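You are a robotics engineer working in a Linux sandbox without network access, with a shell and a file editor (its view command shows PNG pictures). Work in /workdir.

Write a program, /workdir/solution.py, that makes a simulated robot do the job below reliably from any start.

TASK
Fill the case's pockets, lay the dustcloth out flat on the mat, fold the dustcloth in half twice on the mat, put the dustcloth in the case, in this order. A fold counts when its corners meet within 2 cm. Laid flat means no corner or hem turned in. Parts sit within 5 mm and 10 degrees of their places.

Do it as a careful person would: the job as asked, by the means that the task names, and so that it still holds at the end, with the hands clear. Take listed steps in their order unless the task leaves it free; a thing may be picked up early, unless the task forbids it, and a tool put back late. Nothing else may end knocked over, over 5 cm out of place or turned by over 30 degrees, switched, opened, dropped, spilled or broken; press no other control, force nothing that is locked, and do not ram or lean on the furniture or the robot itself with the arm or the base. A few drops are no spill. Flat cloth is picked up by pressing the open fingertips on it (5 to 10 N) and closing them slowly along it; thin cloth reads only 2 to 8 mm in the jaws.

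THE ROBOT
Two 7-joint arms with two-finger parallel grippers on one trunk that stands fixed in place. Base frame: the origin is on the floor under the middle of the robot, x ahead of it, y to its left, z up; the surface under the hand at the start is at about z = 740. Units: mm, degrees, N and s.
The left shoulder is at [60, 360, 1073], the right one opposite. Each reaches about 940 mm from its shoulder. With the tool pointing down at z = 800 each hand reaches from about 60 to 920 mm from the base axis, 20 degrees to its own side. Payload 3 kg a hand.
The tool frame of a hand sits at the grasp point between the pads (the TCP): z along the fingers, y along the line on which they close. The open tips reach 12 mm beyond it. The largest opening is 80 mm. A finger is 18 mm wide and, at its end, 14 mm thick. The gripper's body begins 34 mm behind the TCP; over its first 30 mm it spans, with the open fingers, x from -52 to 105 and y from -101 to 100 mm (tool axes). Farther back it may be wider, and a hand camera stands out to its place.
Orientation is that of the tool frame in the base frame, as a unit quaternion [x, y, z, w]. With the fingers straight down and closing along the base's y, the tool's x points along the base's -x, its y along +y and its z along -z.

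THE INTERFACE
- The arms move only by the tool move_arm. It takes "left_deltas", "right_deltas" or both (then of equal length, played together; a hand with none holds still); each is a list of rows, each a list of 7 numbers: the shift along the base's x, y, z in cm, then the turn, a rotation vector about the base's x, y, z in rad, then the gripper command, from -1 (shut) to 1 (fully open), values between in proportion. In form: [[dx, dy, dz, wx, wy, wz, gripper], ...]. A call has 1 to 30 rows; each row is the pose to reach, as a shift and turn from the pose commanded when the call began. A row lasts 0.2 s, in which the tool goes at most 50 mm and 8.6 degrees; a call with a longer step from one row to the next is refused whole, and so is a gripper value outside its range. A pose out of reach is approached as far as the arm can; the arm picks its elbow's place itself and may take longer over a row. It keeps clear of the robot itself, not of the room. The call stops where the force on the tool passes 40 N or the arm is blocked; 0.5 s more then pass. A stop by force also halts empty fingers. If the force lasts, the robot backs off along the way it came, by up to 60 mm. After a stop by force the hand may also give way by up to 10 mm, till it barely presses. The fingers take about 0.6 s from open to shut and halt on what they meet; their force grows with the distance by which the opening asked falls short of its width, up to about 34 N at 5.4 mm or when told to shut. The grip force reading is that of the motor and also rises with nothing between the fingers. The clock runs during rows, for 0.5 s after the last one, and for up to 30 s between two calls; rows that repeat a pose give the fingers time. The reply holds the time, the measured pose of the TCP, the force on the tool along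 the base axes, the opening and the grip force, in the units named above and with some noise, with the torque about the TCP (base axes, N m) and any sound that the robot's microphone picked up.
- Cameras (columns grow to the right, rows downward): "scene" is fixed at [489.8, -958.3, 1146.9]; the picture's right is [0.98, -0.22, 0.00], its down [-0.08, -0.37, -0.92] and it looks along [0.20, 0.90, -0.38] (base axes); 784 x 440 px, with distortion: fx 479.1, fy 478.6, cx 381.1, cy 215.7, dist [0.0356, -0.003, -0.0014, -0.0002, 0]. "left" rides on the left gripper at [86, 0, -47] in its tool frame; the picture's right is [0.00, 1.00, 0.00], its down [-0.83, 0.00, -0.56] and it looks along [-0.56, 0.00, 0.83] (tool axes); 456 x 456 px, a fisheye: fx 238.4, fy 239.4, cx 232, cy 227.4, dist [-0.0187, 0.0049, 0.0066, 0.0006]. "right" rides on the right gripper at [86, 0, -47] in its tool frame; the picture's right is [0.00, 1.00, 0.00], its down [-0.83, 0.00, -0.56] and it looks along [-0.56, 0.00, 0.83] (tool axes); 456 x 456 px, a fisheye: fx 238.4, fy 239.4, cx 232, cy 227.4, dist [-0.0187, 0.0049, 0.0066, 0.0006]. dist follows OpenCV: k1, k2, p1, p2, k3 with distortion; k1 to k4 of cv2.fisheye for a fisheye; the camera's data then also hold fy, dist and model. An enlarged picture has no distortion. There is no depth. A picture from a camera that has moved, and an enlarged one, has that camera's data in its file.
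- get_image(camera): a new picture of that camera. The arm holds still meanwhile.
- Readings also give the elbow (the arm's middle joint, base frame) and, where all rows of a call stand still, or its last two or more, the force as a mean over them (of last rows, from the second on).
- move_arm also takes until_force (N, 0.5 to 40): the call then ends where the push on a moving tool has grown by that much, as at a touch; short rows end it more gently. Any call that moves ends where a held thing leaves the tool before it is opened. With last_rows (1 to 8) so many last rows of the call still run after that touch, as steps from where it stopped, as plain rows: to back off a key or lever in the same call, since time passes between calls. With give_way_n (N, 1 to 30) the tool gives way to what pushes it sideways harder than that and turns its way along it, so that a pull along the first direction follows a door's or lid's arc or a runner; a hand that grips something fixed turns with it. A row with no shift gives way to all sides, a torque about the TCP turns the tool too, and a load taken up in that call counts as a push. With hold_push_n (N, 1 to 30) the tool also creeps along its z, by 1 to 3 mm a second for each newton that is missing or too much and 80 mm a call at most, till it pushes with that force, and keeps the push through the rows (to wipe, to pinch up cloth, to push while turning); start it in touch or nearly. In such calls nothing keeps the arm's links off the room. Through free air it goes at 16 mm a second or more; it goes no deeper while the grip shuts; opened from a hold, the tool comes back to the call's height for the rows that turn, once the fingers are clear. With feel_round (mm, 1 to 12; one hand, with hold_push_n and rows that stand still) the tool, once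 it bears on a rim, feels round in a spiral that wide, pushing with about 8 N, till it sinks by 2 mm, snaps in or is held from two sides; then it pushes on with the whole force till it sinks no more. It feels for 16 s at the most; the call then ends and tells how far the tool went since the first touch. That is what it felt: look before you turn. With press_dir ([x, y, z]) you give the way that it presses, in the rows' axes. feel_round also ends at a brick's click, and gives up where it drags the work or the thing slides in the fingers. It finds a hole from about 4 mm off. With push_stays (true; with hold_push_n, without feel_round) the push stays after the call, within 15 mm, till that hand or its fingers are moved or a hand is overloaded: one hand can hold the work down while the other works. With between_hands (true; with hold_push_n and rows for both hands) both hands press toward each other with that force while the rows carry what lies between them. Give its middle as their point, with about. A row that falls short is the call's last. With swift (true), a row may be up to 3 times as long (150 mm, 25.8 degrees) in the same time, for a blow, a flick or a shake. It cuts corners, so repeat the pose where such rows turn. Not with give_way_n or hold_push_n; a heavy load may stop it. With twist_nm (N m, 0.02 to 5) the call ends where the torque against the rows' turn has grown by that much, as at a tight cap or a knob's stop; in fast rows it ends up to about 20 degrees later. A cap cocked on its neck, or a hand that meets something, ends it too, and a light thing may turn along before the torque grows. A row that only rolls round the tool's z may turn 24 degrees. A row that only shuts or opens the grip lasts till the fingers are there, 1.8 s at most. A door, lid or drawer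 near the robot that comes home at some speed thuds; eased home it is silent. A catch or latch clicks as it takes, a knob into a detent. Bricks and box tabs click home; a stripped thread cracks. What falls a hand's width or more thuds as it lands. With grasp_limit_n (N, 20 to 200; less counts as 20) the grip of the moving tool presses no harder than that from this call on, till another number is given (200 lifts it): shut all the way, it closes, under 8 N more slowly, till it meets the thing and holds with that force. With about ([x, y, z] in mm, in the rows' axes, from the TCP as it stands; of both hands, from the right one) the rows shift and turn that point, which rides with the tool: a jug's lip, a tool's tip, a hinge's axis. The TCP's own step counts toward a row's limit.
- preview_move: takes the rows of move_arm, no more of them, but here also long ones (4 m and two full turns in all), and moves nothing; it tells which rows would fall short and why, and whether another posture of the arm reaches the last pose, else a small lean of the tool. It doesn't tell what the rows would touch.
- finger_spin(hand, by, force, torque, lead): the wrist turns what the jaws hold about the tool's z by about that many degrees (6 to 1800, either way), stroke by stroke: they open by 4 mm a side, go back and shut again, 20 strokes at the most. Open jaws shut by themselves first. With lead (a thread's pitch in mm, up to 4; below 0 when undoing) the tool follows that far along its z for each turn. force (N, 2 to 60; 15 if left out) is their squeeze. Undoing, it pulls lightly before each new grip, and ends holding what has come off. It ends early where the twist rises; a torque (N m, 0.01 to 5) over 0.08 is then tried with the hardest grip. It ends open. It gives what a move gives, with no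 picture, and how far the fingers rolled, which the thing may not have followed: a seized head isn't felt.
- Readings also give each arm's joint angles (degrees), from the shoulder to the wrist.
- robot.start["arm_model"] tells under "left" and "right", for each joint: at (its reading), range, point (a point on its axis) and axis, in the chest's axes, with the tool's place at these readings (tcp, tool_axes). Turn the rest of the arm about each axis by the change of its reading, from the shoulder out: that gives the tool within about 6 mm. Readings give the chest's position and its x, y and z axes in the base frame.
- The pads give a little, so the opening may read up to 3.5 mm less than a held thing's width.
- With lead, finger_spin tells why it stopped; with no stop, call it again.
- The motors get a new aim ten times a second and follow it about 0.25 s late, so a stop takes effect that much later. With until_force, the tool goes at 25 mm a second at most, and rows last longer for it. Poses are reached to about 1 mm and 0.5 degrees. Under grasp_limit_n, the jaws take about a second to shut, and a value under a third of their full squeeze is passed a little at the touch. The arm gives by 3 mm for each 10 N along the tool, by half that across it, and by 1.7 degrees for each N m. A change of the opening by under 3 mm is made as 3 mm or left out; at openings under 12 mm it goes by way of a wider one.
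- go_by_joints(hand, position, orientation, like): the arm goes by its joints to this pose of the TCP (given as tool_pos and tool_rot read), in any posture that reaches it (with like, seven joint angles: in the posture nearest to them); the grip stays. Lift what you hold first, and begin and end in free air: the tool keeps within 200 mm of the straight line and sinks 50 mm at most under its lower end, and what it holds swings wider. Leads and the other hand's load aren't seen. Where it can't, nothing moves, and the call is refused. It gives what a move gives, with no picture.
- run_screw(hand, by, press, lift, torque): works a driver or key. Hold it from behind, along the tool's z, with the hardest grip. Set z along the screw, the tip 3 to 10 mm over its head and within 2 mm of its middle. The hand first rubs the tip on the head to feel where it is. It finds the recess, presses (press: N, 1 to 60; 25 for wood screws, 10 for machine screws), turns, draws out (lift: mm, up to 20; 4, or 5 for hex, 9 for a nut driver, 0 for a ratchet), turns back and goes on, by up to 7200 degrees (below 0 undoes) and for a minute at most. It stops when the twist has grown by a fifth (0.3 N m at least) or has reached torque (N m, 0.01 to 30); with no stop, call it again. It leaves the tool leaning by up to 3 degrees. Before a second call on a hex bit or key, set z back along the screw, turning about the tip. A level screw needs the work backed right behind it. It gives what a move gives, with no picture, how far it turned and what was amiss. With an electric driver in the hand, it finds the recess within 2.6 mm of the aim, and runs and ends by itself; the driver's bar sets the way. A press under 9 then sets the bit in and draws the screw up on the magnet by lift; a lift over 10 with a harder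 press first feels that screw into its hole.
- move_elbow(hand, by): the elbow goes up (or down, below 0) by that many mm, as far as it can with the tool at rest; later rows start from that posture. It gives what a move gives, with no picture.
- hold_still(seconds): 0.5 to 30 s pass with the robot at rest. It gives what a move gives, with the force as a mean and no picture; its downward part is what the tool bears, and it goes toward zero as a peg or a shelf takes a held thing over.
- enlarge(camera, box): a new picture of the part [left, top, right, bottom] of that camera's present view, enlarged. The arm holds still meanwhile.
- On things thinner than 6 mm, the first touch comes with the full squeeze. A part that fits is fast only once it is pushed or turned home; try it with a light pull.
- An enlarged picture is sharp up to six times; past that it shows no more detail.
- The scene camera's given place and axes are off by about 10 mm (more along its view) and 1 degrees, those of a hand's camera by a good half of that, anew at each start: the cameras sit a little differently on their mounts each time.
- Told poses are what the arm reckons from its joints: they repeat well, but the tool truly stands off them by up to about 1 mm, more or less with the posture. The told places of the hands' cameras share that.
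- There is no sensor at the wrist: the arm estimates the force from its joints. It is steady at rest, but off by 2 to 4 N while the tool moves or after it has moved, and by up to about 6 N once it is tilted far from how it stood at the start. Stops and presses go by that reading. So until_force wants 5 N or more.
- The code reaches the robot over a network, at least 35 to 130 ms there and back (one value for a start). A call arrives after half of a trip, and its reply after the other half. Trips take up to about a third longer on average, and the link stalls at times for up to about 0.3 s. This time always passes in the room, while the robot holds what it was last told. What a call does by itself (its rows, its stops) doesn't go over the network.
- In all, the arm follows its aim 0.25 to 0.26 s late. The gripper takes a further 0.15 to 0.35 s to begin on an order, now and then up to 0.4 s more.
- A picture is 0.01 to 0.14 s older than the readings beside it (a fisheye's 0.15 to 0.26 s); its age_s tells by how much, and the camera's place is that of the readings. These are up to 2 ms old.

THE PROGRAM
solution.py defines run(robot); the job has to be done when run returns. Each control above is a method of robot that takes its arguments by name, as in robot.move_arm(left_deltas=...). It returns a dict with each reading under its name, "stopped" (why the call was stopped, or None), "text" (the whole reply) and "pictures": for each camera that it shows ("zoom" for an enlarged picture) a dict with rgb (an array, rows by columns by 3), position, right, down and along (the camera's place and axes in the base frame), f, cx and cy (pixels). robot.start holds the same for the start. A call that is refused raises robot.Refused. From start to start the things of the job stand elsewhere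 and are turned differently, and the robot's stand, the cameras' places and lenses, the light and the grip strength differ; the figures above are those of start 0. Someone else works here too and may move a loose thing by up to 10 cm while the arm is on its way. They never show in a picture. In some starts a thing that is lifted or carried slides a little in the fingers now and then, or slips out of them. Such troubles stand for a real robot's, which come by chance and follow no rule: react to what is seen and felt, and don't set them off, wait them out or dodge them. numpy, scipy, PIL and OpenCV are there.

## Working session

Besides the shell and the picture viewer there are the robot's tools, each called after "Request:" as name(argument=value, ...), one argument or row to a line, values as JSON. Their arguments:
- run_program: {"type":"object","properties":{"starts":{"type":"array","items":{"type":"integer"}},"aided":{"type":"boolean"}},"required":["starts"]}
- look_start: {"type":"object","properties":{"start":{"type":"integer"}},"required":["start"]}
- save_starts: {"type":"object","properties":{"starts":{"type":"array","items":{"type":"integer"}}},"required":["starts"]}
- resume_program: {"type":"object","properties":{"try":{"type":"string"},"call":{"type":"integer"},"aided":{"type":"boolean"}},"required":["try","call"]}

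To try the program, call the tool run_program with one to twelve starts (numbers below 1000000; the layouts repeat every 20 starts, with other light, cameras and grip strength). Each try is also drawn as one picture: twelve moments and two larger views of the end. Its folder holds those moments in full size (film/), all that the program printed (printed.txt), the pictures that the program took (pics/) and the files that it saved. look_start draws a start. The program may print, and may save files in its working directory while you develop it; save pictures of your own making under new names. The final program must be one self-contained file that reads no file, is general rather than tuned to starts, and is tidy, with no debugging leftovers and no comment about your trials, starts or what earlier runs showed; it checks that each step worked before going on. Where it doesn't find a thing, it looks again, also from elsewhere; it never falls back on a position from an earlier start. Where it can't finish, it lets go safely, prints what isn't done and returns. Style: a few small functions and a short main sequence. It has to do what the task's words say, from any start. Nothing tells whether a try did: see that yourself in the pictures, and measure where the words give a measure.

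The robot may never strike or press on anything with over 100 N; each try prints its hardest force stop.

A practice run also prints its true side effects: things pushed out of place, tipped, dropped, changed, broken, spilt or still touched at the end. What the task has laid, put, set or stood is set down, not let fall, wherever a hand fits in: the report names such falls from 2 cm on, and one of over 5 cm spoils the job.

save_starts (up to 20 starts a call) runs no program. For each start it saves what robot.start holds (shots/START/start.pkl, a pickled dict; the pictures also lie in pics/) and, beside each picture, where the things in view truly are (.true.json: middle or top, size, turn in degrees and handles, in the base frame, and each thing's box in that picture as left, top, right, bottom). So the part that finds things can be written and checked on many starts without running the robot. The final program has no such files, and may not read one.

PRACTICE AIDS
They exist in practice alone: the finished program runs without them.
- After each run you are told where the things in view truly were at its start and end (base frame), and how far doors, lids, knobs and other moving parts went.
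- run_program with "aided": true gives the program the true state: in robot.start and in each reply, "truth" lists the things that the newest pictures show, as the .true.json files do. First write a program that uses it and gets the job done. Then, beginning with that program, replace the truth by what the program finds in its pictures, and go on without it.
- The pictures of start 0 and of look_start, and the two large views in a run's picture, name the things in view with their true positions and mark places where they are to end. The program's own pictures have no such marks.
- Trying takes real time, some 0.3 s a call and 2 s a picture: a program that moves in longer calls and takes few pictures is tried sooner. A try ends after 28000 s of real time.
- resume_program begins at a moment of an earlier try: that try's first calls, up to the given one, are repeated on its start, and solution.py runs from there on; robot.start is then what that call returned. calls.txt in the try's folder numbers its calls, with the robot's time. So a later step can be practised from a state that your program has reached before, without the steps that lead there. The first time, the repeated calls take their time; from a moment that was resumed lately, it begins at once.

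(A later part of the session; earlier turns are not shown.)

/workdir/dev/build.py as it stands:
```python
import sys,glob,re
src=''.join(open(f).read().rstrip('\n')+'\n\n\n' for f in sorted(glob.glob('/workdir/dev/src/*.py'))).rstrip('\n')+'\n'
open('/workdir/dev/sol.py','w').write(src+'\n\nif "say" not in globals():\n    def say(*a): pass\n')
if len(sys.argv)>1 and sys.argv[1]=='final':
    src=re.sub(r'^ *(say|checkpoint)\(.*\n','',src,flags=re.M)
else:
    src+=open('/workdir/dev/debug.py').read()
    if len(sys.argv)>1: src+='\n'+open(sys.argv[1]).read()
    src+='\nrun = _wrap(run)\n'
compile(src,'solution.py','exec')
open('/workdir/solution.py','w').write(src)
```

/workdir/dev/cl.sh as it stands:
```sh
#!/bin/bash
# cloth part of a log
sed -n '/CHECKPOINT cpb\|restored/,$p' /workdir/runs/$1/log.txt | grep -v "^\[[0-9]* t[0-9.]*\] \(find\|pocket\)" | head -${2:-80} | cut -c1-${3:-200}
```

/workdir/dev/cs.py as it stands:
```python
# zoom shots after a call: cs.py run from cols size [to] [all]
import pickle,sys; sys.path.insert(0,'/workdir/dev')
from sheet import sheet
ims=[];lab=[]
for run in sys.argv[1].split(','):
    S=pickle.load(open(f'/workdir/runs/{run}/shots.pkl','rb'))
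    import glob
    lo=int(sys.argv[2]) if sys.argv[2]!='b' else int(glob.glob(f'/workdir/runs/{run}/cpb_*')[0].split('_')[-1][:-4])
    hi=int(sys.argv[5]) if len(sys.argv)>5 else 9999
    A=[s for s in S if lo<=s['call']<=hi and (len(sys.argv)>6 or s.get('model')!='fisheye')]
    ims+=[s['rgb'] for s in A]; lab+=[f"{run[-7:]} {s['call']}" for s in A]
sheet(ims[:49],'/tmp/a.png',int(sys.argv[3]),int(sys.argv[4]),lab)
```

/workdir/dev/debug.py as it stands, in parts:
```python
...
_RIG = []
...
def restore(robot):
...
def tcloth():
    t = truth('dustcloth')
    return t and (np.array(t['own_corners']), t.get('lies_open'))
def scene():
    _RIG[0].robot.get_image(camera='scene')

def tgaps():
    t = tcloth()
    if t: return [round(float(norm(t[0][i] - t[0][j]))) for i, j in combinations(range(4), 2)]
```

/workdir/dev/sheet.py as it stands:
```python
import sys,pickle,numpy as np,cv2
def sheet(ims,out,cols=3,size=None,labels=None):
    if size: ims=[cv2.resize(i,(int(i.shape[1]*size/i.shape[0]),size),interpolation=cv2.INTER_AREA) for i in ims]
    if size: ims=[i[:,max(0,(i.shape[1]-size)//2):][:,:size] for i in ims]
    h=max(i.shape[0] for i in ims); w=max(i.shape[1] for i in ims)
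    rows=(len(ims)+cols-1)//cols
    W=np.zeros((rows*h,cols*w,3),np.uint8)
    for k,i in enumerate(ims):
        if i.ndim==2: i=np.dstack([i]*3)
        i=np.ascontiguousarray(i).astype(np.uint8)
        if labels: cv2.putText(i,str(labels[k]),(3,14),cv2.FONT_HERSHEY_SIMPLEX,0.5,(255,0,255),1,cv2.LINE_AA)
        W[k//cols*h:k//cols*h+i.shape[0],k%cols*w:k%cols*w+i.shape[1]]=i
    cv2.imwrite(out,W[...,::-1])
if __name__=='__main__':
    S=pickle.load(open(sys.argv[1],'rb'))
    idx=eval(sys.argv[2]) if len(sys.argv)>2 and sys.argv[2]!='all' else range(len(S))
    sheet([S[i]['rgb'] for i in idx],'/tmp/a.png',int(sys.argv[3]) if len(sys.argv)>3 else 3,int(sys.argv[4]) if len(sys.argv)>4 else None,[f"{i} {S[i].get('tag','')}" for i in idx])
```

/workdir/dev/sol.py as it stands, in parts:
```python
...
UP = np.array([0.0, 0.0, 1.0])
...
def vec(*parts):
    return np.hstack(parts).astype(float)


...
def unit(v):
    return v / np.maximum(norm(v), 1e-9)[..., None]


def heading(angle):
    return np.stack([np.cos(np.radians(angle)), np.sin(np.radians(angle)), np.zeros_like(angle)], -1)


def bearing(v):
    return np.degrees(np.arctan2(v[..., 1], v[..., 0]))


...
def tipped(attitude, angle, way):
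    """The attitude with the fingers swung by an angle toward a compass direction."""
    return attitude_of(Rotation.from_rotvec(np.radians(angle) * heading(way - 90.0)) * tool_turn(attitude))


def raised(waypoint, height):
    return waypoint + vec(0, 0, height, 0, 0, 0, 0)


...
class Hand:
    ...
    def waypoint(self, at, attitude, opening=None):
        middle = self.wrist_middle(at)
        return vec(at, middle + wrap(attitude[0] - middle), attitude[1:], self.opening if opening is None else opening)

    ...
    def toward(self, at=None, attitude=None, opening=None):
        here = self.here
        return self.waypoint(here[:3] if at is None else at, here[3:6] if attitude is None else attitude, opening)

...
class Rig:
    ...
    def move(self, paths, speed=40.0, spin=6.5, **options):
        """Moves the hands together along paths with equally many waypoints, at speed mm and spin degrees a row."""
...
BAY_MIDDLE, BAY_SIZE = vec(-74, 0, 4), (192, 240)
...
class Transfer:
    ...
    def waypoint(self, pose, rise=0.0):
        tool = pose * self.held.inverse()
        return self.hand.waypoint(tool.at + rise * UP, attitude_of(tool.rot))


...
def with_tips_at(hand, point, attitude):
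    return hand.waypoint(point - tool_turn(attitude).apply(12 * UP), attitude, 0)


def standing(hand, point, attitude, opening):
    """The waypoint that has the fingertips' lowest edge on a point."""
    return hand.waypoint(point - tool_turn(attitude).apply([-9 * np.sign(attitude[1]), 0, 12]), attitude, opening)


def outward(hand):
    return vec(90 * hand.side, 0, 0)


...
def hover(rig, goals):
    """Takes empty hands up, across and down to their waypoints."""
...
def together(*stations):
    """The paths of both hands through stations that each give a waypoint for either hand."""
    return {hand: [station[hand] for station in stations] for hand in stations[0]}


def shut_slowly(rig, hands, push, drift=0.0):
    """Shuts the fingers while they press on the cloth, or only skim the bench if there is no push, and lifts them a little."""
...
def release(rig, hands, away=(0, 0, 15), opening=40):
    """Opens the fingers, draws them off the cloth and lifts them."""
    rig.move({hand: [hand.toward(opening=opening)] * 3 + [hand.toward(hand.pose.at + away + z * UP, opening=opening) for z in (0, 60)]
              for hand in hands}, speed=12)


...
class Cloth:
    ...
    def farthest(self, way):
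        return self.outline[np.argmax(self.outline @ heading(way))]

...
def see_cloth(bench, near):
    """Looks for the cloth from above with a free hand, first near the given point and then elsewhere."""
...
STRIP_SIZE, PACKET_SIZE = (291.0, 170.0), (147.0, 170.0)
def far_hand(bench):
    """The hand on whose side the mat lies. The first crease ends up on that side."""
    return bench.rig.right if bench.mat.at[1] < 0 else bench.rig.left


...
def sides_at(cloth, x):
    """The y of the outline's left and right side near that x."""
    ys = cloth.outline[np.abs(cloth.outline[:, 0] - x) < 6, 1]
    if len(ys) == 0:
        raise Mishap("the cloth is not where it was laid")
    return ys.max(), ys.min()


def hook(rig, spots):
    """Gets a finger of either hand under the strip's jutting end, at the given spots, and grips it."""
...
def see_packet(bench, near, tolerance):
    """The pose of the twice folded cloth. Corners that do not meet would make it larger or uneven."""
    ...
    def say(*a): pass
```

View /tmp/a.png

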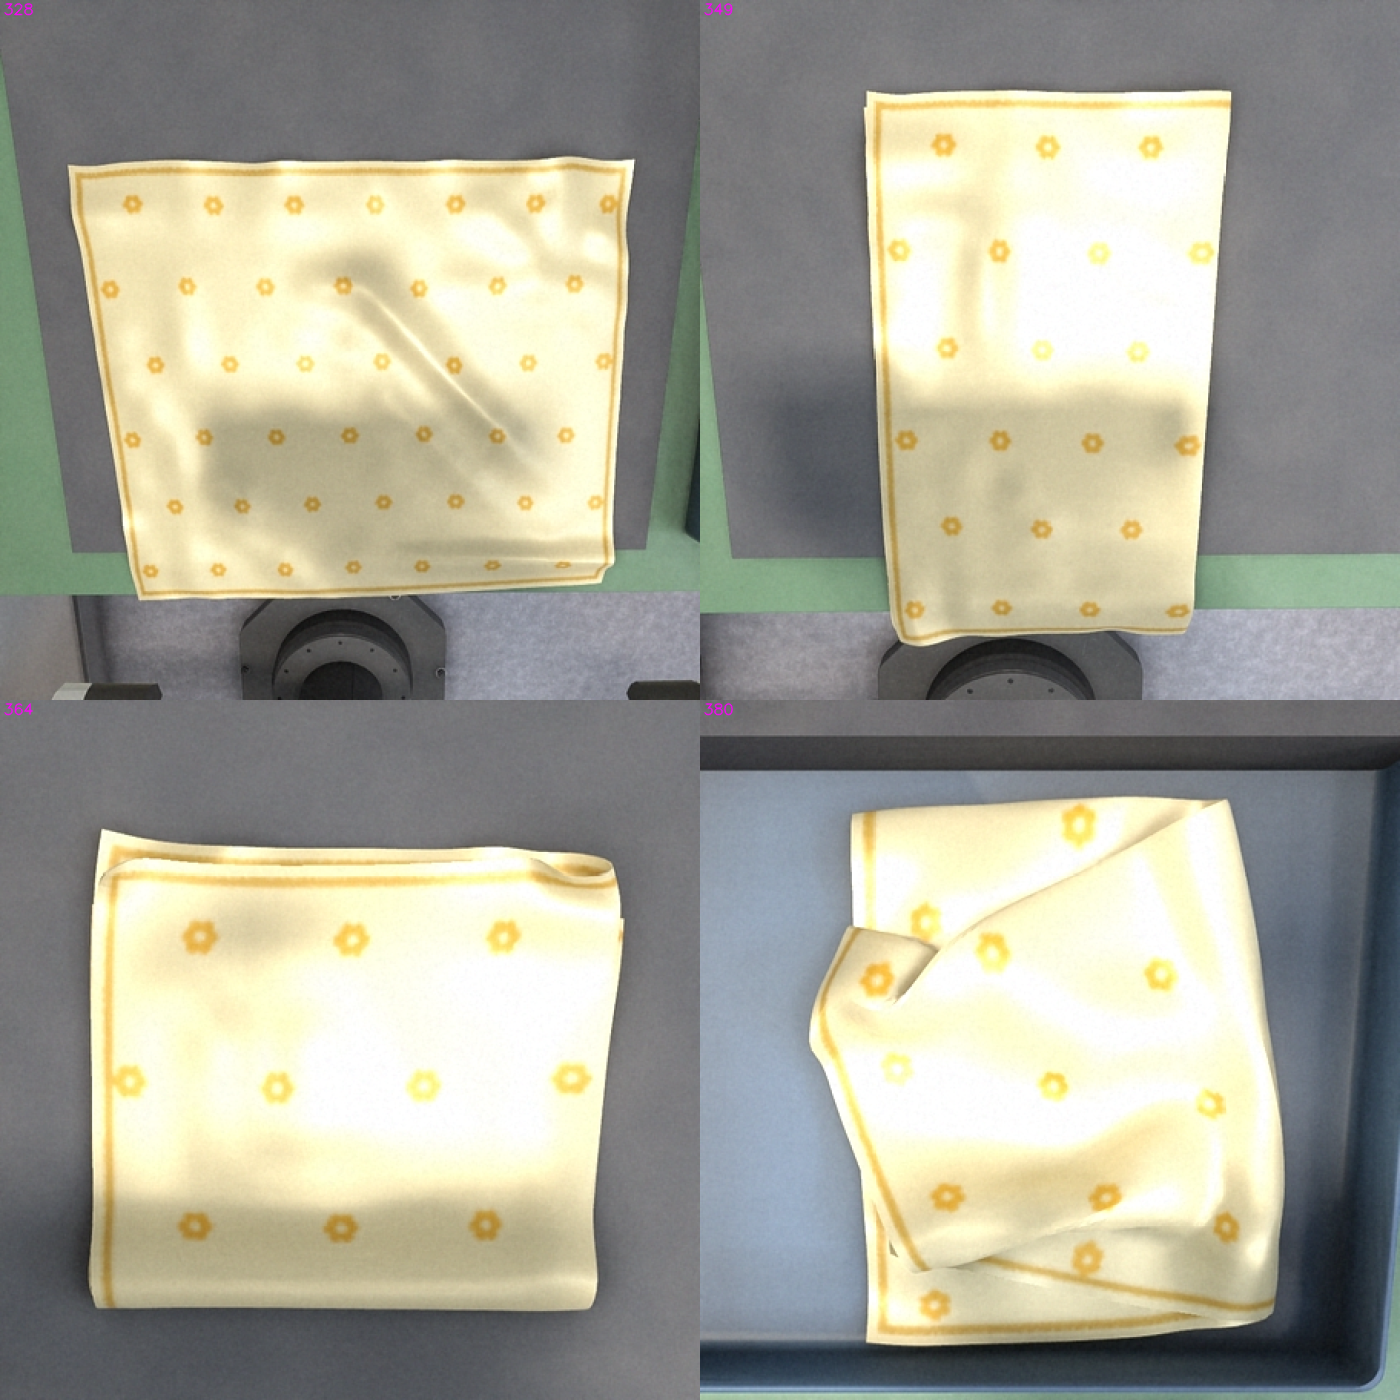

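```bash
cd /workdir && cat > dev/x5.py <<'E'
MAX_REAL=500
def T(label):
    _RIG[0].robot.tag=label; scene(); t=tcloth()
    say('T',label, t and t[0].astype(int).tolist(), t and max(tgaps()))
def fold_again(bench):
    def held(share, z, tilt):
        return {hand: with_tips_at(hand, vec(start[hand] + share * (end[hand] - start[hand]), z),
                                   tipped(tipped(outward(hand), tilt, 0), 3.8, -90 * hand.side)) for hand in rig.hands}
    rig, strip = bench.rig, see_cloth(bench, vec(700, 0, 0))
    far_x = np.percentile(strip.outline[strip.outline[:, 0] > strip.farthest(0)[0] - 15, 0], 60)
    near_sides, far_sides = sides_at(strip, bench.edge_x + 15), sides_at(strip, far_x - 25)
    say("strip", far_x, vec(near_sides), vec(far_sides))
    hook(rig, {hand: vec(bench.edge_x - 6, y - 15 * hand.side) for hand, y in zip(rig.hands, near_sides)})
    T('hooked')
    start = {hand: hand.pose(12 * UP)[:2] for hand in rig.hands}
    end = {hand: vec(2 * far_x - STRIP_SIZE[0] - start[hand][0] - 13, y - 15 * hand.side) for hand, y in zip(rig.hands, far_sides)}
    say(*start.values(), *end.values())
    rig.move(together(held(0.03, 775, 48)), speed=12, spin=4); T('up')
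    rig.move(together(held(0.2, 825, 35), held(0.45, 850, 15)), speed=12, spin=4); T('top')
    rig.move(together(held(0.7, 825, 0), held(0.9, 782, -5), held(1, 762, -5)), speed=12, spin=4); T('down')
    rig.move({hand: [hand.toward(opening=20)] * 3 + [hand.toward(hand.pose.at + shift, opening=20)
                                                     for shift in ([2, 0, 35], [-20, 30 * hand.side, 90])] for hand in rig.hands}, speed=8)
def bite_crease(bench, off=0):
    rig, hand = bench.rig, bench.rig.right
    pose = see_packet(bench, vec(730, 0, 0), 24)
    inward = heading(pose.yaw)
    spot = pose([5 - PACKET_SIZE[0] / 2, -off * far_hand(bench).side, 0])
    goal = standing(hand, vec(spot[:2], bench.mat.at[2] + 0.6), (pose.yaw - 90, 0, 0), 50)
    hover(rig, {hand: raised(goal, 14)})
    rig.move({hand: [goal]}, speed=1.5)
    shut_slowly(rig, [hand], 22, inward)
    return pose
def tow(start, way, path, length):
    tail, out = start + length * heading(way), []
    for a, b in zip([start, *path], path):
        for k in range(1, 9):
            p = a + (b - a) * k / 8
            tail = p + length * unit((tail - p) * [1, 1, 0])
        out.append(bearing(tail - p))
    return out
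def put_in_case(bench):
    rig, hand = bench.rig, bench.rig.right
    pose = bite_crease(bench, 10); T('bitten')
    at = hand.pose.at; bay = bench.case(BAY_MIDDLE)
    path = [vec(at[0] - 15, at[1] - 5, 790), vec(at[0] - 45, at[1] - 45, 800), vec(at[0] - 55, at[1] - 95, 805), vec(bay[0] - 40, bay[1] + 240, 810), vec(bay[0] - 8, bay[1] + 190, 825), vec(bay[0], bay[1] + 140, 835)]
    ways = tow(at, pose.yaw, path, 100); say(vec(ways))
    W = [hand.waypoint(p, tipped((w - 90, 0, 0), 25, w)) for p, w in zip(path, ways)]
    rig.move({hand: W[:3]}, speed=10, spin=4); T('half turned')
    rig.move({hand: W[3:]}, speed=10, spin=4); T('at wall')
    def over_bay(x, y, z, tilt=0):
        return hand.waypoint(bench.case(BAY_MIDDLE + [x, y, z]), tipped((bench.case.yaw, 0, 0), tilt, bench.case.yaw + 90))
    rig.move({hand: [over_bay(0, 90, 88, 25), over_bay(0, 30, 70, 20)]}, speed=10, spin=3); T('over wall')
    rig.move({hand: [over_bay(0, -30, 50, 12), over_bay(0, -75, 34)]}, speed=10, spin=3); T('in')
    release(rig, [hand], (0, -15, 10), 24)
    see_packet(bench, bench.case(BAY_MIDDLE), 99)
def run(robot):
    bench=restore(robot); rig=bench.rig
    fold_again(bench)
    put_in_case(bench)
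E
python3 dev/build.py dev/x5.py
```

```text
(no output)
```

Request:
resume_program(
  try="111_start7",
  call=344,
  aided=true,
)

```text
start 7: the program ran to its end; ended at 770 s after 46 calls; force stops 0; side effects: none; picture: runs/112_start7/film.png
truly, at the start (base frame, mm): grease pot middle [605.0, 85.0, 763.0], turned -134.0 degrees; thread lock bottle middle [841.0, -214.0, 782.0], turned 127.0 degrees; tape roll middle [810.0, 33.0, 754.0], turned 55.0 degrees; wax stick middle [738.0, -208.0, 773.0], turned 163.0 degrees; bit box middle [692.0, 34.0, 756.0], turned 103.0 degrees; short screwdriver middle [667.0, -113.0, 756.0], turned -175.0 degrees; dustcloth middle [719.0, 287.0, 761.0], its own corners [[634.0, 301.0, 741.0], [721.0, 218.0, 742.0], [778.0, 198.0, 741.0], [763.0, 420.0, 742.0]], 25% lying open; mat top [745.0, -50.0, 742.0], turned -90.0 degrees; case top [676.0, -410.0, 744.0], turned -90.0 degrees; blue kit case middle [750.0, -410.0, 763.0], turned -90.0 degrees
truly, at the end (base frame, mm): grease pot middle [889.0, -327.0, 793.0], turned 165.0 degrees; thread lock bottle middle [894.0, -399.0, 812.0], turned 116.0 degrees; tape roll middle [814.0, -333.0, 784.0], turned -178.0 degrees; wax stick middle [813.0, -405.0, 803.0], turned 128.0 degrees; bit box middle [814.0, -484.0, 786.0], turned 91.0 degrees; short screwdriver middle [891.0, -481.0, 794.0], turned 140.0 degrees; dustcloth middle [681.0, -430.0, 747.0], its own corners [[593.0, -361.0, 746.0], [594.0, -363.0, 745.0], [599.0, -362.0, 751.0], [600.0, -357.0, 750.0]], 26% lying open; mat top [745.0, -50.0, 742.0], turned -90.0 degrees; case top [676.0, -410.0, 744.0], turned -90.0 degrees; blue kit case middle [750.0, -410.0, 763.0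], turned -90.0 degrees
truly, parts that move: bottom left fixings cabinet drawer slides from 0 (shut) to 125 (open) mm: 0 at the start, 0 to 0 on the way, 0 at the end
```

```bash
cd /workdir && dev/cl.sh 112_start7 60 200; python3 dev/cs.py 112_start7 0 4 480 9999
```

```text
restored /workdir/runs/111_start7/cpstrip_344.pkl 0.3162277660167997
[344 t687.8] elbow right -74.5
[345 t689.5] elbow right -24.1 [  -3.3   47.4   14.1   84.8   10.6   38.4 -180.9]
[350 t694.0] cloth [658.6 -17.  743. ] 51 ([[806, 69, 743], [799, 71, 743], [514, 68, 728], [510, 67, 737]], 0.5, [7, 292, 296, 285, 289, 10])
[350 t694.0] strip 803.0 [  71. -105.] [  71. -108.]
[355 t710.0] hooked 3.2 2.1
[356 t710.0] T hooked [[801, 74, 743], [799, 71, 743], [511, 65, 754], [509, 66, 757]] 292
[356 t710.0] [522.9  55. ] [521.3 -90. ] [779.1  56. ] [780.7 -93. ]
[358 t711.5] T up [[800, 75, 743], [799, 71, 743], [518, 65, 784], [516, 66, 786]] 287
[360 t714.8] T top [[800, 75, 743], [799, 71, 743], [633, 64, 865], [633, 65, 867]] 208
[362 t718.8] T down [[801, 74, 743], [800, 71, 743], [780, 66, 779], [781, 67, 780]] 43
[363 t723.3] elbow right -77.7
[364 t724.9] elbow right -17.0 [ 11.7  51.3   8.7  70.8  -2.   62.1 -71.8]
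[369 t730.3] cloth [730.6 -16.5 743. ] 27 ([[801, 74, 744], [800, 71, 743], [807, 65, 750], [811, 65, 748]], 0.27, [3, 12, 14, 12, 13, 4])
[369 t730.3] packet 9.2 [730.5 -18.2 743. ] -1.0 (185.69790649414062, 153.63235473632812)
[373 t744.2] shut 22 ('right', 4.3)
[374 t744.2] T bitten [[804, 74, 744], [800, 71, 743], [814, 64, 750], [817, 64, 747]] 19
[374 t744.2] [ 1.8 20.3 41.2 65.2 88.5 92.6]
[376 t748.7] T half turned [[670, 37, 744], [670, 33, 743], [679, 33, 752], [682, 35, 749]] 14
[378 t753.5] T at wall [[590, -176, 743], [593, -179, 743], [598, -171, 751], [598, -168, 749]] 13
[380 t756.6] T over wall [[594, -268, 764], [597, -270, 763], [599, -262, 774], [600, -261, 768]] 14
[382 t759.7] T in [[593, -361, 746], [594, -363, 745], [599, -362, 751], [599, -357, 750]] 9
[383 t762.9] elbow right -147.3
[384 t764.5] elbow right -37.1 [ -26.7   32.7   14.5  108.4  -11.8   40.3 -185.7]
[384 t764.5] elbow left -69.1
[385 t765.8] elbow left -35.9 [ -15.4  -17.2   21.7  144.     8.3   52.3 -119.8]
[390 t769.1] cloth [ 681.6 -433.1  743. ] 27 ([[593, -361, 746], [594, -363, 745], [599, -362, 751], [600, -357, 750]], 0.26, [2, 8, 9, 8, 10, 5])
[390 t769.1] packet 7.2 [ 682.5 -433.3  743. ] -89.9 (153.0, 182.0)
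real 170 cpu 5
```

View /tmp/a.png

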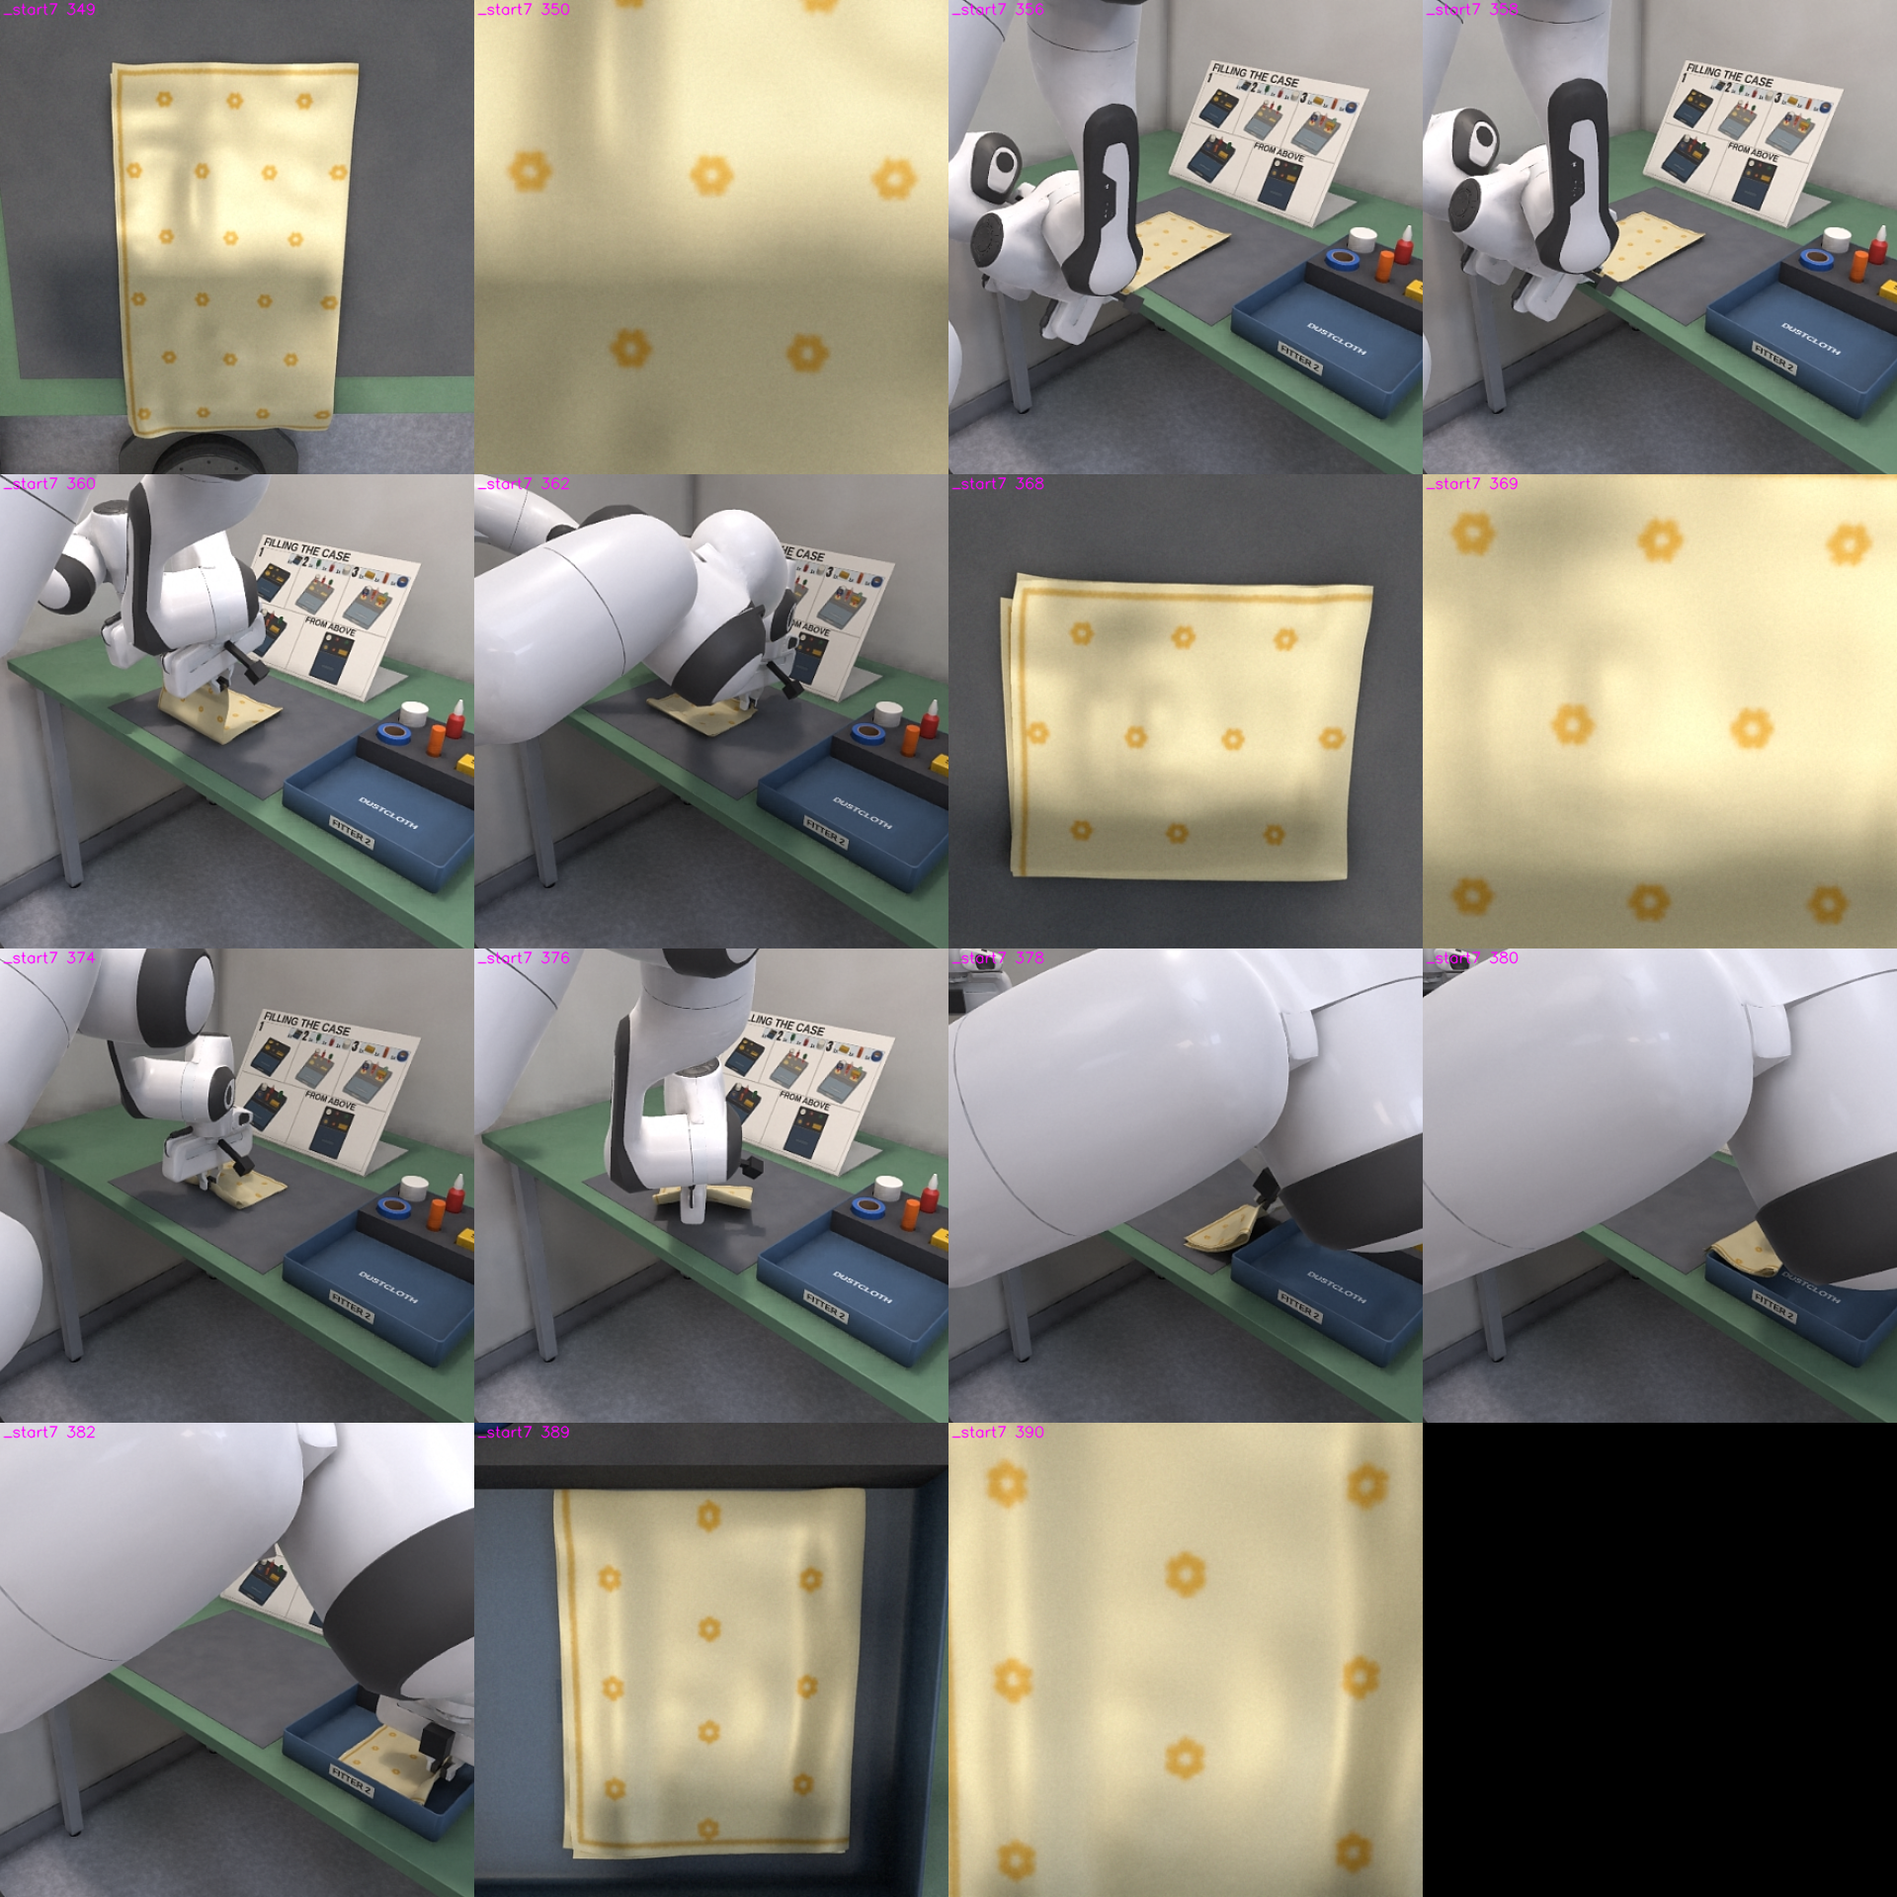

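```bash
cd /workdir; cat dev/src/40_parts.py
```

```text
# ---------------------------------------------------------------- planning the parts' moves

@dataclass
class Transfer:
    """How a hand takes a part and where it lets go: held is the part's pose in the tool frame."""
    part: Part
    hand: Hand
    held: Pose
    target: Pose = None
    fills: bool = False

    @cached_property
    def width(self):
        return np.ptp(self.held(self.part.body)[:, 1])

    @property
    def holds(self):
        return self.hand.opening == 0 and self.width - 8 < self.hand.reading("width") < self.width + 3

    def opening(self, play):
        return min(self.width + play, FULL_OPENING)

    def waypoint(self, pose, rise=0.0):
        tool = pose * self.held.inverse()
        return self.hand.waypoint(tool.at + rise * UP, attitude_of(tool.rot))


def grips(part, pose):
    """The tool poses from which the part can be gripped where it stands or lies."""
    at = pose(part.grip_height * UP)
    if is_upright(pose):
        facings = pose.yaw + np.arange(0, 360, 15 if part.is_round else 90)
        return [Pose(at, tool_turn((facing, lean, 0))) for lean in (20, 30, 10, 0, 40) for facing in facings]
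    at[2] = max(at[2] + 3, pose(part.body)[:, 2].min() + 20)
    return [Pose(at + abs(roll) / 4 * UP, tool_turn((bearing(pose.rot.apply(-UP)) + way, lean, roll)))
            for lean in (50, 35, 20, 0) for way in (0, 180) for roll in ((0, 15, -15) if lean < 50 else (0,))]


def seat_depth(part):
    return 35 if part is DRIVER else POCKET_DEPTH


def seat(bench, part, yaw=0):
    return bench.pocket(part) * Pose(-seat_depth(part) * UP, turn(yaw))


def plan_transfer(bench, hand, part, pose, targets, may_drop=0.0):
    """The handiest way to take the part to one of the target poses without touching anything else, or None."""
    def strain(tool):
        facing, lean, roll = attitude_of(tool.rot)
        return abs(wrap(facing - bearing(tool.at - hand.shoulder) - 15 * hand.side)) / 3 + abs(lean - 20) + 5 * abs(roll)

    def possible(tool, opening, slack):
        return (hand.reaches(tool.at, attitude_of(tool.rot), stretch)
                and bench.overlap(heights, tool(hand_points(opening))) <= slack)

    for margin, slack, stretch in (15, 0, 0), (15, may_drop, 0), (6, may_drop, 10):
        heights = bench.heights(margin, without=part)
        for grip in sorted(grips(part, pose), key=strain):
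            transfer = Transfer(part, hand, grip.inverse() * pose)
            if possible(grip, transfer.opening(22), 0):
                for transfer.target in sorted(targets, key=lambda target: strain(target * transfer.held.inverse())):
                    if possible(transfer.target * transfer.held.inverse(), transfer.opening(12), slack):
                        return transfer
    return None


def plan_filling(bench, part, pose=None):
    step = 5 if part is DRIVER else 15 if part.is_round else 180
    transfer = plan_transfer(bench, bench.rig.right, part, pose or bench.parts[part],
                             [seat(bench, part, yaw) for yaw in range(0, 360, step)], 8)
    if transfer:
        transfer.fills = True
    return transfer


def resting(part, rot, spot):
    body = rot.apply(part.body)
    return Pose(spot - vec(body.mean(0)[:2], body[:, 2].min()), rot)


def plan_shift(bench, part):
    """A move of the part to an open spot on the mat: if possible so that it can go to its pocket from there, or else
    so that it lies better to hand."""
    def crowding(spot):
        nearest = min([norm(other.at - spot) for other in bench.parts.values() if other is not pose], default=140)
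        return norm(spot - bench.mat([-50, -60, 0])) + 4 * max(140 - nearest, 0)

    pose, heights = bench.parts[part], bench.heights(24, without=part)
    turned = [] if is_upright(pose) else [turn(way - bearing(pose.rot.apply(-UP))) * pose.rot for way in (-45, -20, -70, -110)]
    upright = [turn(yaw) for yaw in range(0, 360, 15) if part.is_round or abs(wrap(yaw, 180)) < 35]
    for rots in [turned] if part is DRIVER else [upright, turned]:
        for spot in sorted(bench.mat(lattice(range(-120, 61, 30), range(-160, 150, 30), [0])), key=crowding)[:12]:
            targets = [resting(part, rot, spot) for rot in rots]
            targets = [target for target in targets if bench.overlap(heights, target(part.body)) < 2]
            for hand in bench.rig.hands[::-1] if targets else ():
                transfer = plan_transfer(bench, hand, part, pose, targets)
                if transfer:
                    return transfer
    return None


def plan_move(bench, loose):
    """The next move: into a pocket, or else to a better place. The wax stick waits, as it would be in the box's way."""
    found = [part for part in loose if part in bench.parts]
    due = [part for part in found if part is not WAX or BOX not in found]
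    handy = [part for part in due if bench.floor(bench.parts[part].at) < bench.foam_z]
    for part in handy:
        if transfer := plan_filling(bench, part):
            return transfer
    for part in sorted(found, key=lambda part: bench.shifts.count(part)):
        if transfer := plan_shift(bench, part):
            return transfer
    return None


# ---------------------------------------------------------------- filling the pockets

def over(hand, point, attitude):
    """The waypoint that has the camera straight above a point."""
    attitude = attitude[0], max(attitude[1], 10), 0
    return hand.waypoint(point + 150 * UP - tool_turn(attitude).apply(LENS), attitude)


def surroundings(points, margin=14):
    return np.vstack([points + margin * way for way in COMPASS[::9]])


def locate_parts(bench, parts):
    """Looks for the parts on the mat, and from further places, the case among them, as long as any is missing."""
    missing, hand = list(parts), bench.rig.right
    spots = [bench.mat([-40, 0, 0]), bench.mat([-110, 130, 0]), bench.case([30, 40, 40]),
             *bench.mat([[-110, -130, 0], [60, 130, 0], [60, -130, 0]]), bench.case([0, -140, 0])]
    for spot in spots:
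        view = survey(bench, hand, spot)
        for part in list(missing):
            pose = find_part(view, part, bench.floor)
            if pose and view.clear(pose(part.body)).all():
                bench.parts[part] = pose
                missing.remove(part)
        if not missing:
            break
    for part in missing:
        bench.parts.pop(part, None)


def locate_pocket(bench, part, attitude, load=np.zeros((0, 3))):
    """Looks straight down into the part's pocket and puts the case's known place right by it."""
    hand, without = bench.rig.right, part if len(load) else None
    for _ in range(3):
        expected = bench.pocket(part)
        bench.travel(hand, over(hand, expected.at, attitude), load, without)
        pocket = find_pocket(hand.look(surroundings(expected(part.pocket), 20)), part, expected)
        if pocket:
            bench.case = pocket * Pose(-vec(part.pocket_at, CASE_SIZE[2]), turn(0))
            if norm(pocket.at - expected.at) < 8:
                return
        else:
            bench.travel(hand, hand.gazing(bench.case.at + [60, 0, 0], 380, attitude), load, without)
            bench.case = find_case(hand.look()) or bench.case
    raise Mishap(f"the pocket for the {part.name} was not found")


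def is_seated(bench, part):
    hand, place = bench.rig.right, seat(bench, part)
    bench.travel(hand, over(hand, bench.pocket(part).at + 20 * UP, (-10, 25)))
    pose = find_part(hand.look(surroundings(place(part.body))), part, lambda _: place.at[2], place.at, seated=True)
    say("seated?", part.name, pose and pose.at - place.at, truth(part.name) and (truth(part.name)["centre"], truth(part.name)["tilt"]))
    if pose and norm(pose.at - place.at) < 4.5:
        bench.parts[part] = pose
        return True
    return False


def look_closely(bench, transfer):
    """Finds the part from straight above. Gives the transfer as planned anew for that pose."""
    part, hand = transfer.part, transfer.hand
    pose = bench.parts[part]
    middle = pose(part.shape.mean(0))
    bench.travel(hand, over(hand, middle, transfer.waypoint(pose)[3:6]))
    seen = find_part(hand.look(surroundings(pose(part.body))), part, bench.floor, middle)
    if seen and norm((seen(part.shape.mean(0)) - middle)[:2]) < 14:
        bench.parts[part] = seen
        anew = plan_filling(bench, part) if transfer.fills else None
        anew = anew or plan_shift(bench, part)
        if anew and anew.hand is hand:
            return anew
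    raise Mishap(f"the {part.name} is not where it seemed")


def take(bench, transfer):
    hand, part, pose = transfer.hand, transfer.part, bench.parts[transfer.part]
    grip = transfer.waypoint(pose)
    say("take", part.name, pose.at, truth(part.name) and truth(part.name)["centre"], grip)
    bench.travel(hand, vec(grip[:6], transfer.opening(22)))
    if not (hand.go(grip[:3], grip[3:6], until_force=12) and hand.go(grip[:3], grip[3:6])):
        raise Mishap(f"the fingers met something at the {part.name}")
    bench.rig.play({hand: [hand.toward(opening=0)] * 3})
    transfer.held = hand.pose.inverse() * pose
    transfer.held.at[1] -= transfer.held(part.shape.mean(0))[1]
    say("gripped", hand.reading("width"), transfer.width, hand.pose.at - grip[:3], hand.reading("contact_force"))
    if not transfer.holds:
        raise Slip(f"the {part.name} is not in the hand")


def let_go(hand, opening):
    hand.rig.move({hand: [hand.toward(opening=opening)] * 3 + [hand.toward(hand.pose.at + 45 * UP, opening=opening)]}, speed=20)


def set_down(bench, transfer, target):
    hand, part, goal = transfer.hand, transfer.part, transfer.waypoint(target, -1)
    bench.travel(hand, goal, transfer.held(part.body), without=part)
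    hand.go(goal[:3], goal[3:6], until_force=6)
    let_go(hand, transfer.opening(12))
    bench.parts[part] = target


def insert(bench, transfer):
    """Lowers the held part into its pocket, feeling for it if it meets the rim, and lets go."""
    def depth():
        return bench.foam_z - (hand.pose * transfer.held).at[2]

    hand, part, rig = transfer.hand, transfer.part, bench.rig
    yaw, load = transfer.target.yaw - bench.case.yaw, transfer.held(part.body)
    if part is not DRIVER:
        locate_pocket(bench, part, transfer.waypoint(transfer.target)[3:6], load)
    place = seat(bench, part, yaw)
    above, goal = transfer.waypoint(place, seat_depth(part) + 5), transfer.waypoint(place)
    hull = (place * transfer.held.inverse())(hand_points(transfer.opening(12)))
    goal[2] += max(bench.overlap(bench.heights(6, part), hull), 0)
    bench.travel(hand, above, load, without=part)
    rig.move({hand: [above] * 2}, speed=10)
    if not transfer.holds:
        raise Slip(f"the {part.name} is not in the hand")
    hand.go(above[:3], above[3:6])
    hand.go(goal[:3], goal[3:6], until_force=8)
    say("insert", part.name, "depth", depth(), "aimed", seat_depth(part) - (goal[2] - transfer.waypoint(place)[2]), hand.pose.at - goal[:3], hand.reading("contact_force"), goal)
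    if depth() < 3.5:
        rig.play({hand: [hand.toward()] * 2}, hold_push_n=8, feel_round=5, press_dir=[0, 0, -1])
        hand.go(vec(hand.pose.at[:2], goal[2]), until_force=8)
        say("felt", hand.pose.at - goal[:3], depth())
    if depth() < 3.5:
        raise Mishap(f"the {part.name} would not go in")
    let_go(hand, transfer.opening(12))
    bench.parts[part] = place


def free_hand(bench, transfer):
    """After a mishap: stands a part that is still held back where it was, and lifts the open hand."""
    hand = transfer.hand
    with suppress(Mishap):
        if transfer.holds:
            set_down(bench, transfer, bench.parts[transfer.part])
            return
    with suppress(Mishap):
        let_go(hand, max(hand.opening, transfer.opening(22)))


def move_part(bench, transfer):
    """Carries a transfer out; whether the part has come to rest in its pocket remains to be seen."""
    rig, part = bench.rig, transfer.part
    say("plan", part.name, transfer.fills, transfer.hand.name, transfer.waypoint(bench.parts[part]), transfer.waypoint(transfer.target))
    try:
        if transfer.fills and part is DRIVER:
            locate_pocket(bench, part, (-10, 25))
        if transfer.hand is rig.left:
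            bench.travel(rig.right, parking(rig.right))
        transfer = look_closely(bench, transfer)
        take(bench, transfer)
        if transfer.fills:
            insert(bench, transfer)
        else:
            bench.shifts.append(part)
            set_down(bench, transfer, transfer.target)
    except Mishap as mishap:
        say("mishap", mishap)
        free_hand(bench, transfer)
    if transfer.hand is rig.left:
        bench.travel(rig.left, parking(rig.left))


def fill_pockets(bench):
    def by_pocket(part):
        return part in bench.parts and norm((bench.parts[part].at - bench.pocket(part).at)[:2]) < 12

    bench.travel(bench.rig.left, parking(bench.rig.left))
    loose = list(PARTS)
    for _ in range(26):
        with suppress(Mishap):
            loose = [part for part in loose if not (by_pocket(part) and is_seated(bench, part))]
            if not loose:
                return
            locate_parts(bench, loose)
            loose = [part for part in loose if not (by_pocket(part) and is_seated(bench, part))]
            transfer = plan_move(bench, loose)
            if transfer:
                move_part(bench, transfer)
    raise Trouble("not in its pocket: " + ", ".join(part.name for part in loose))
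```

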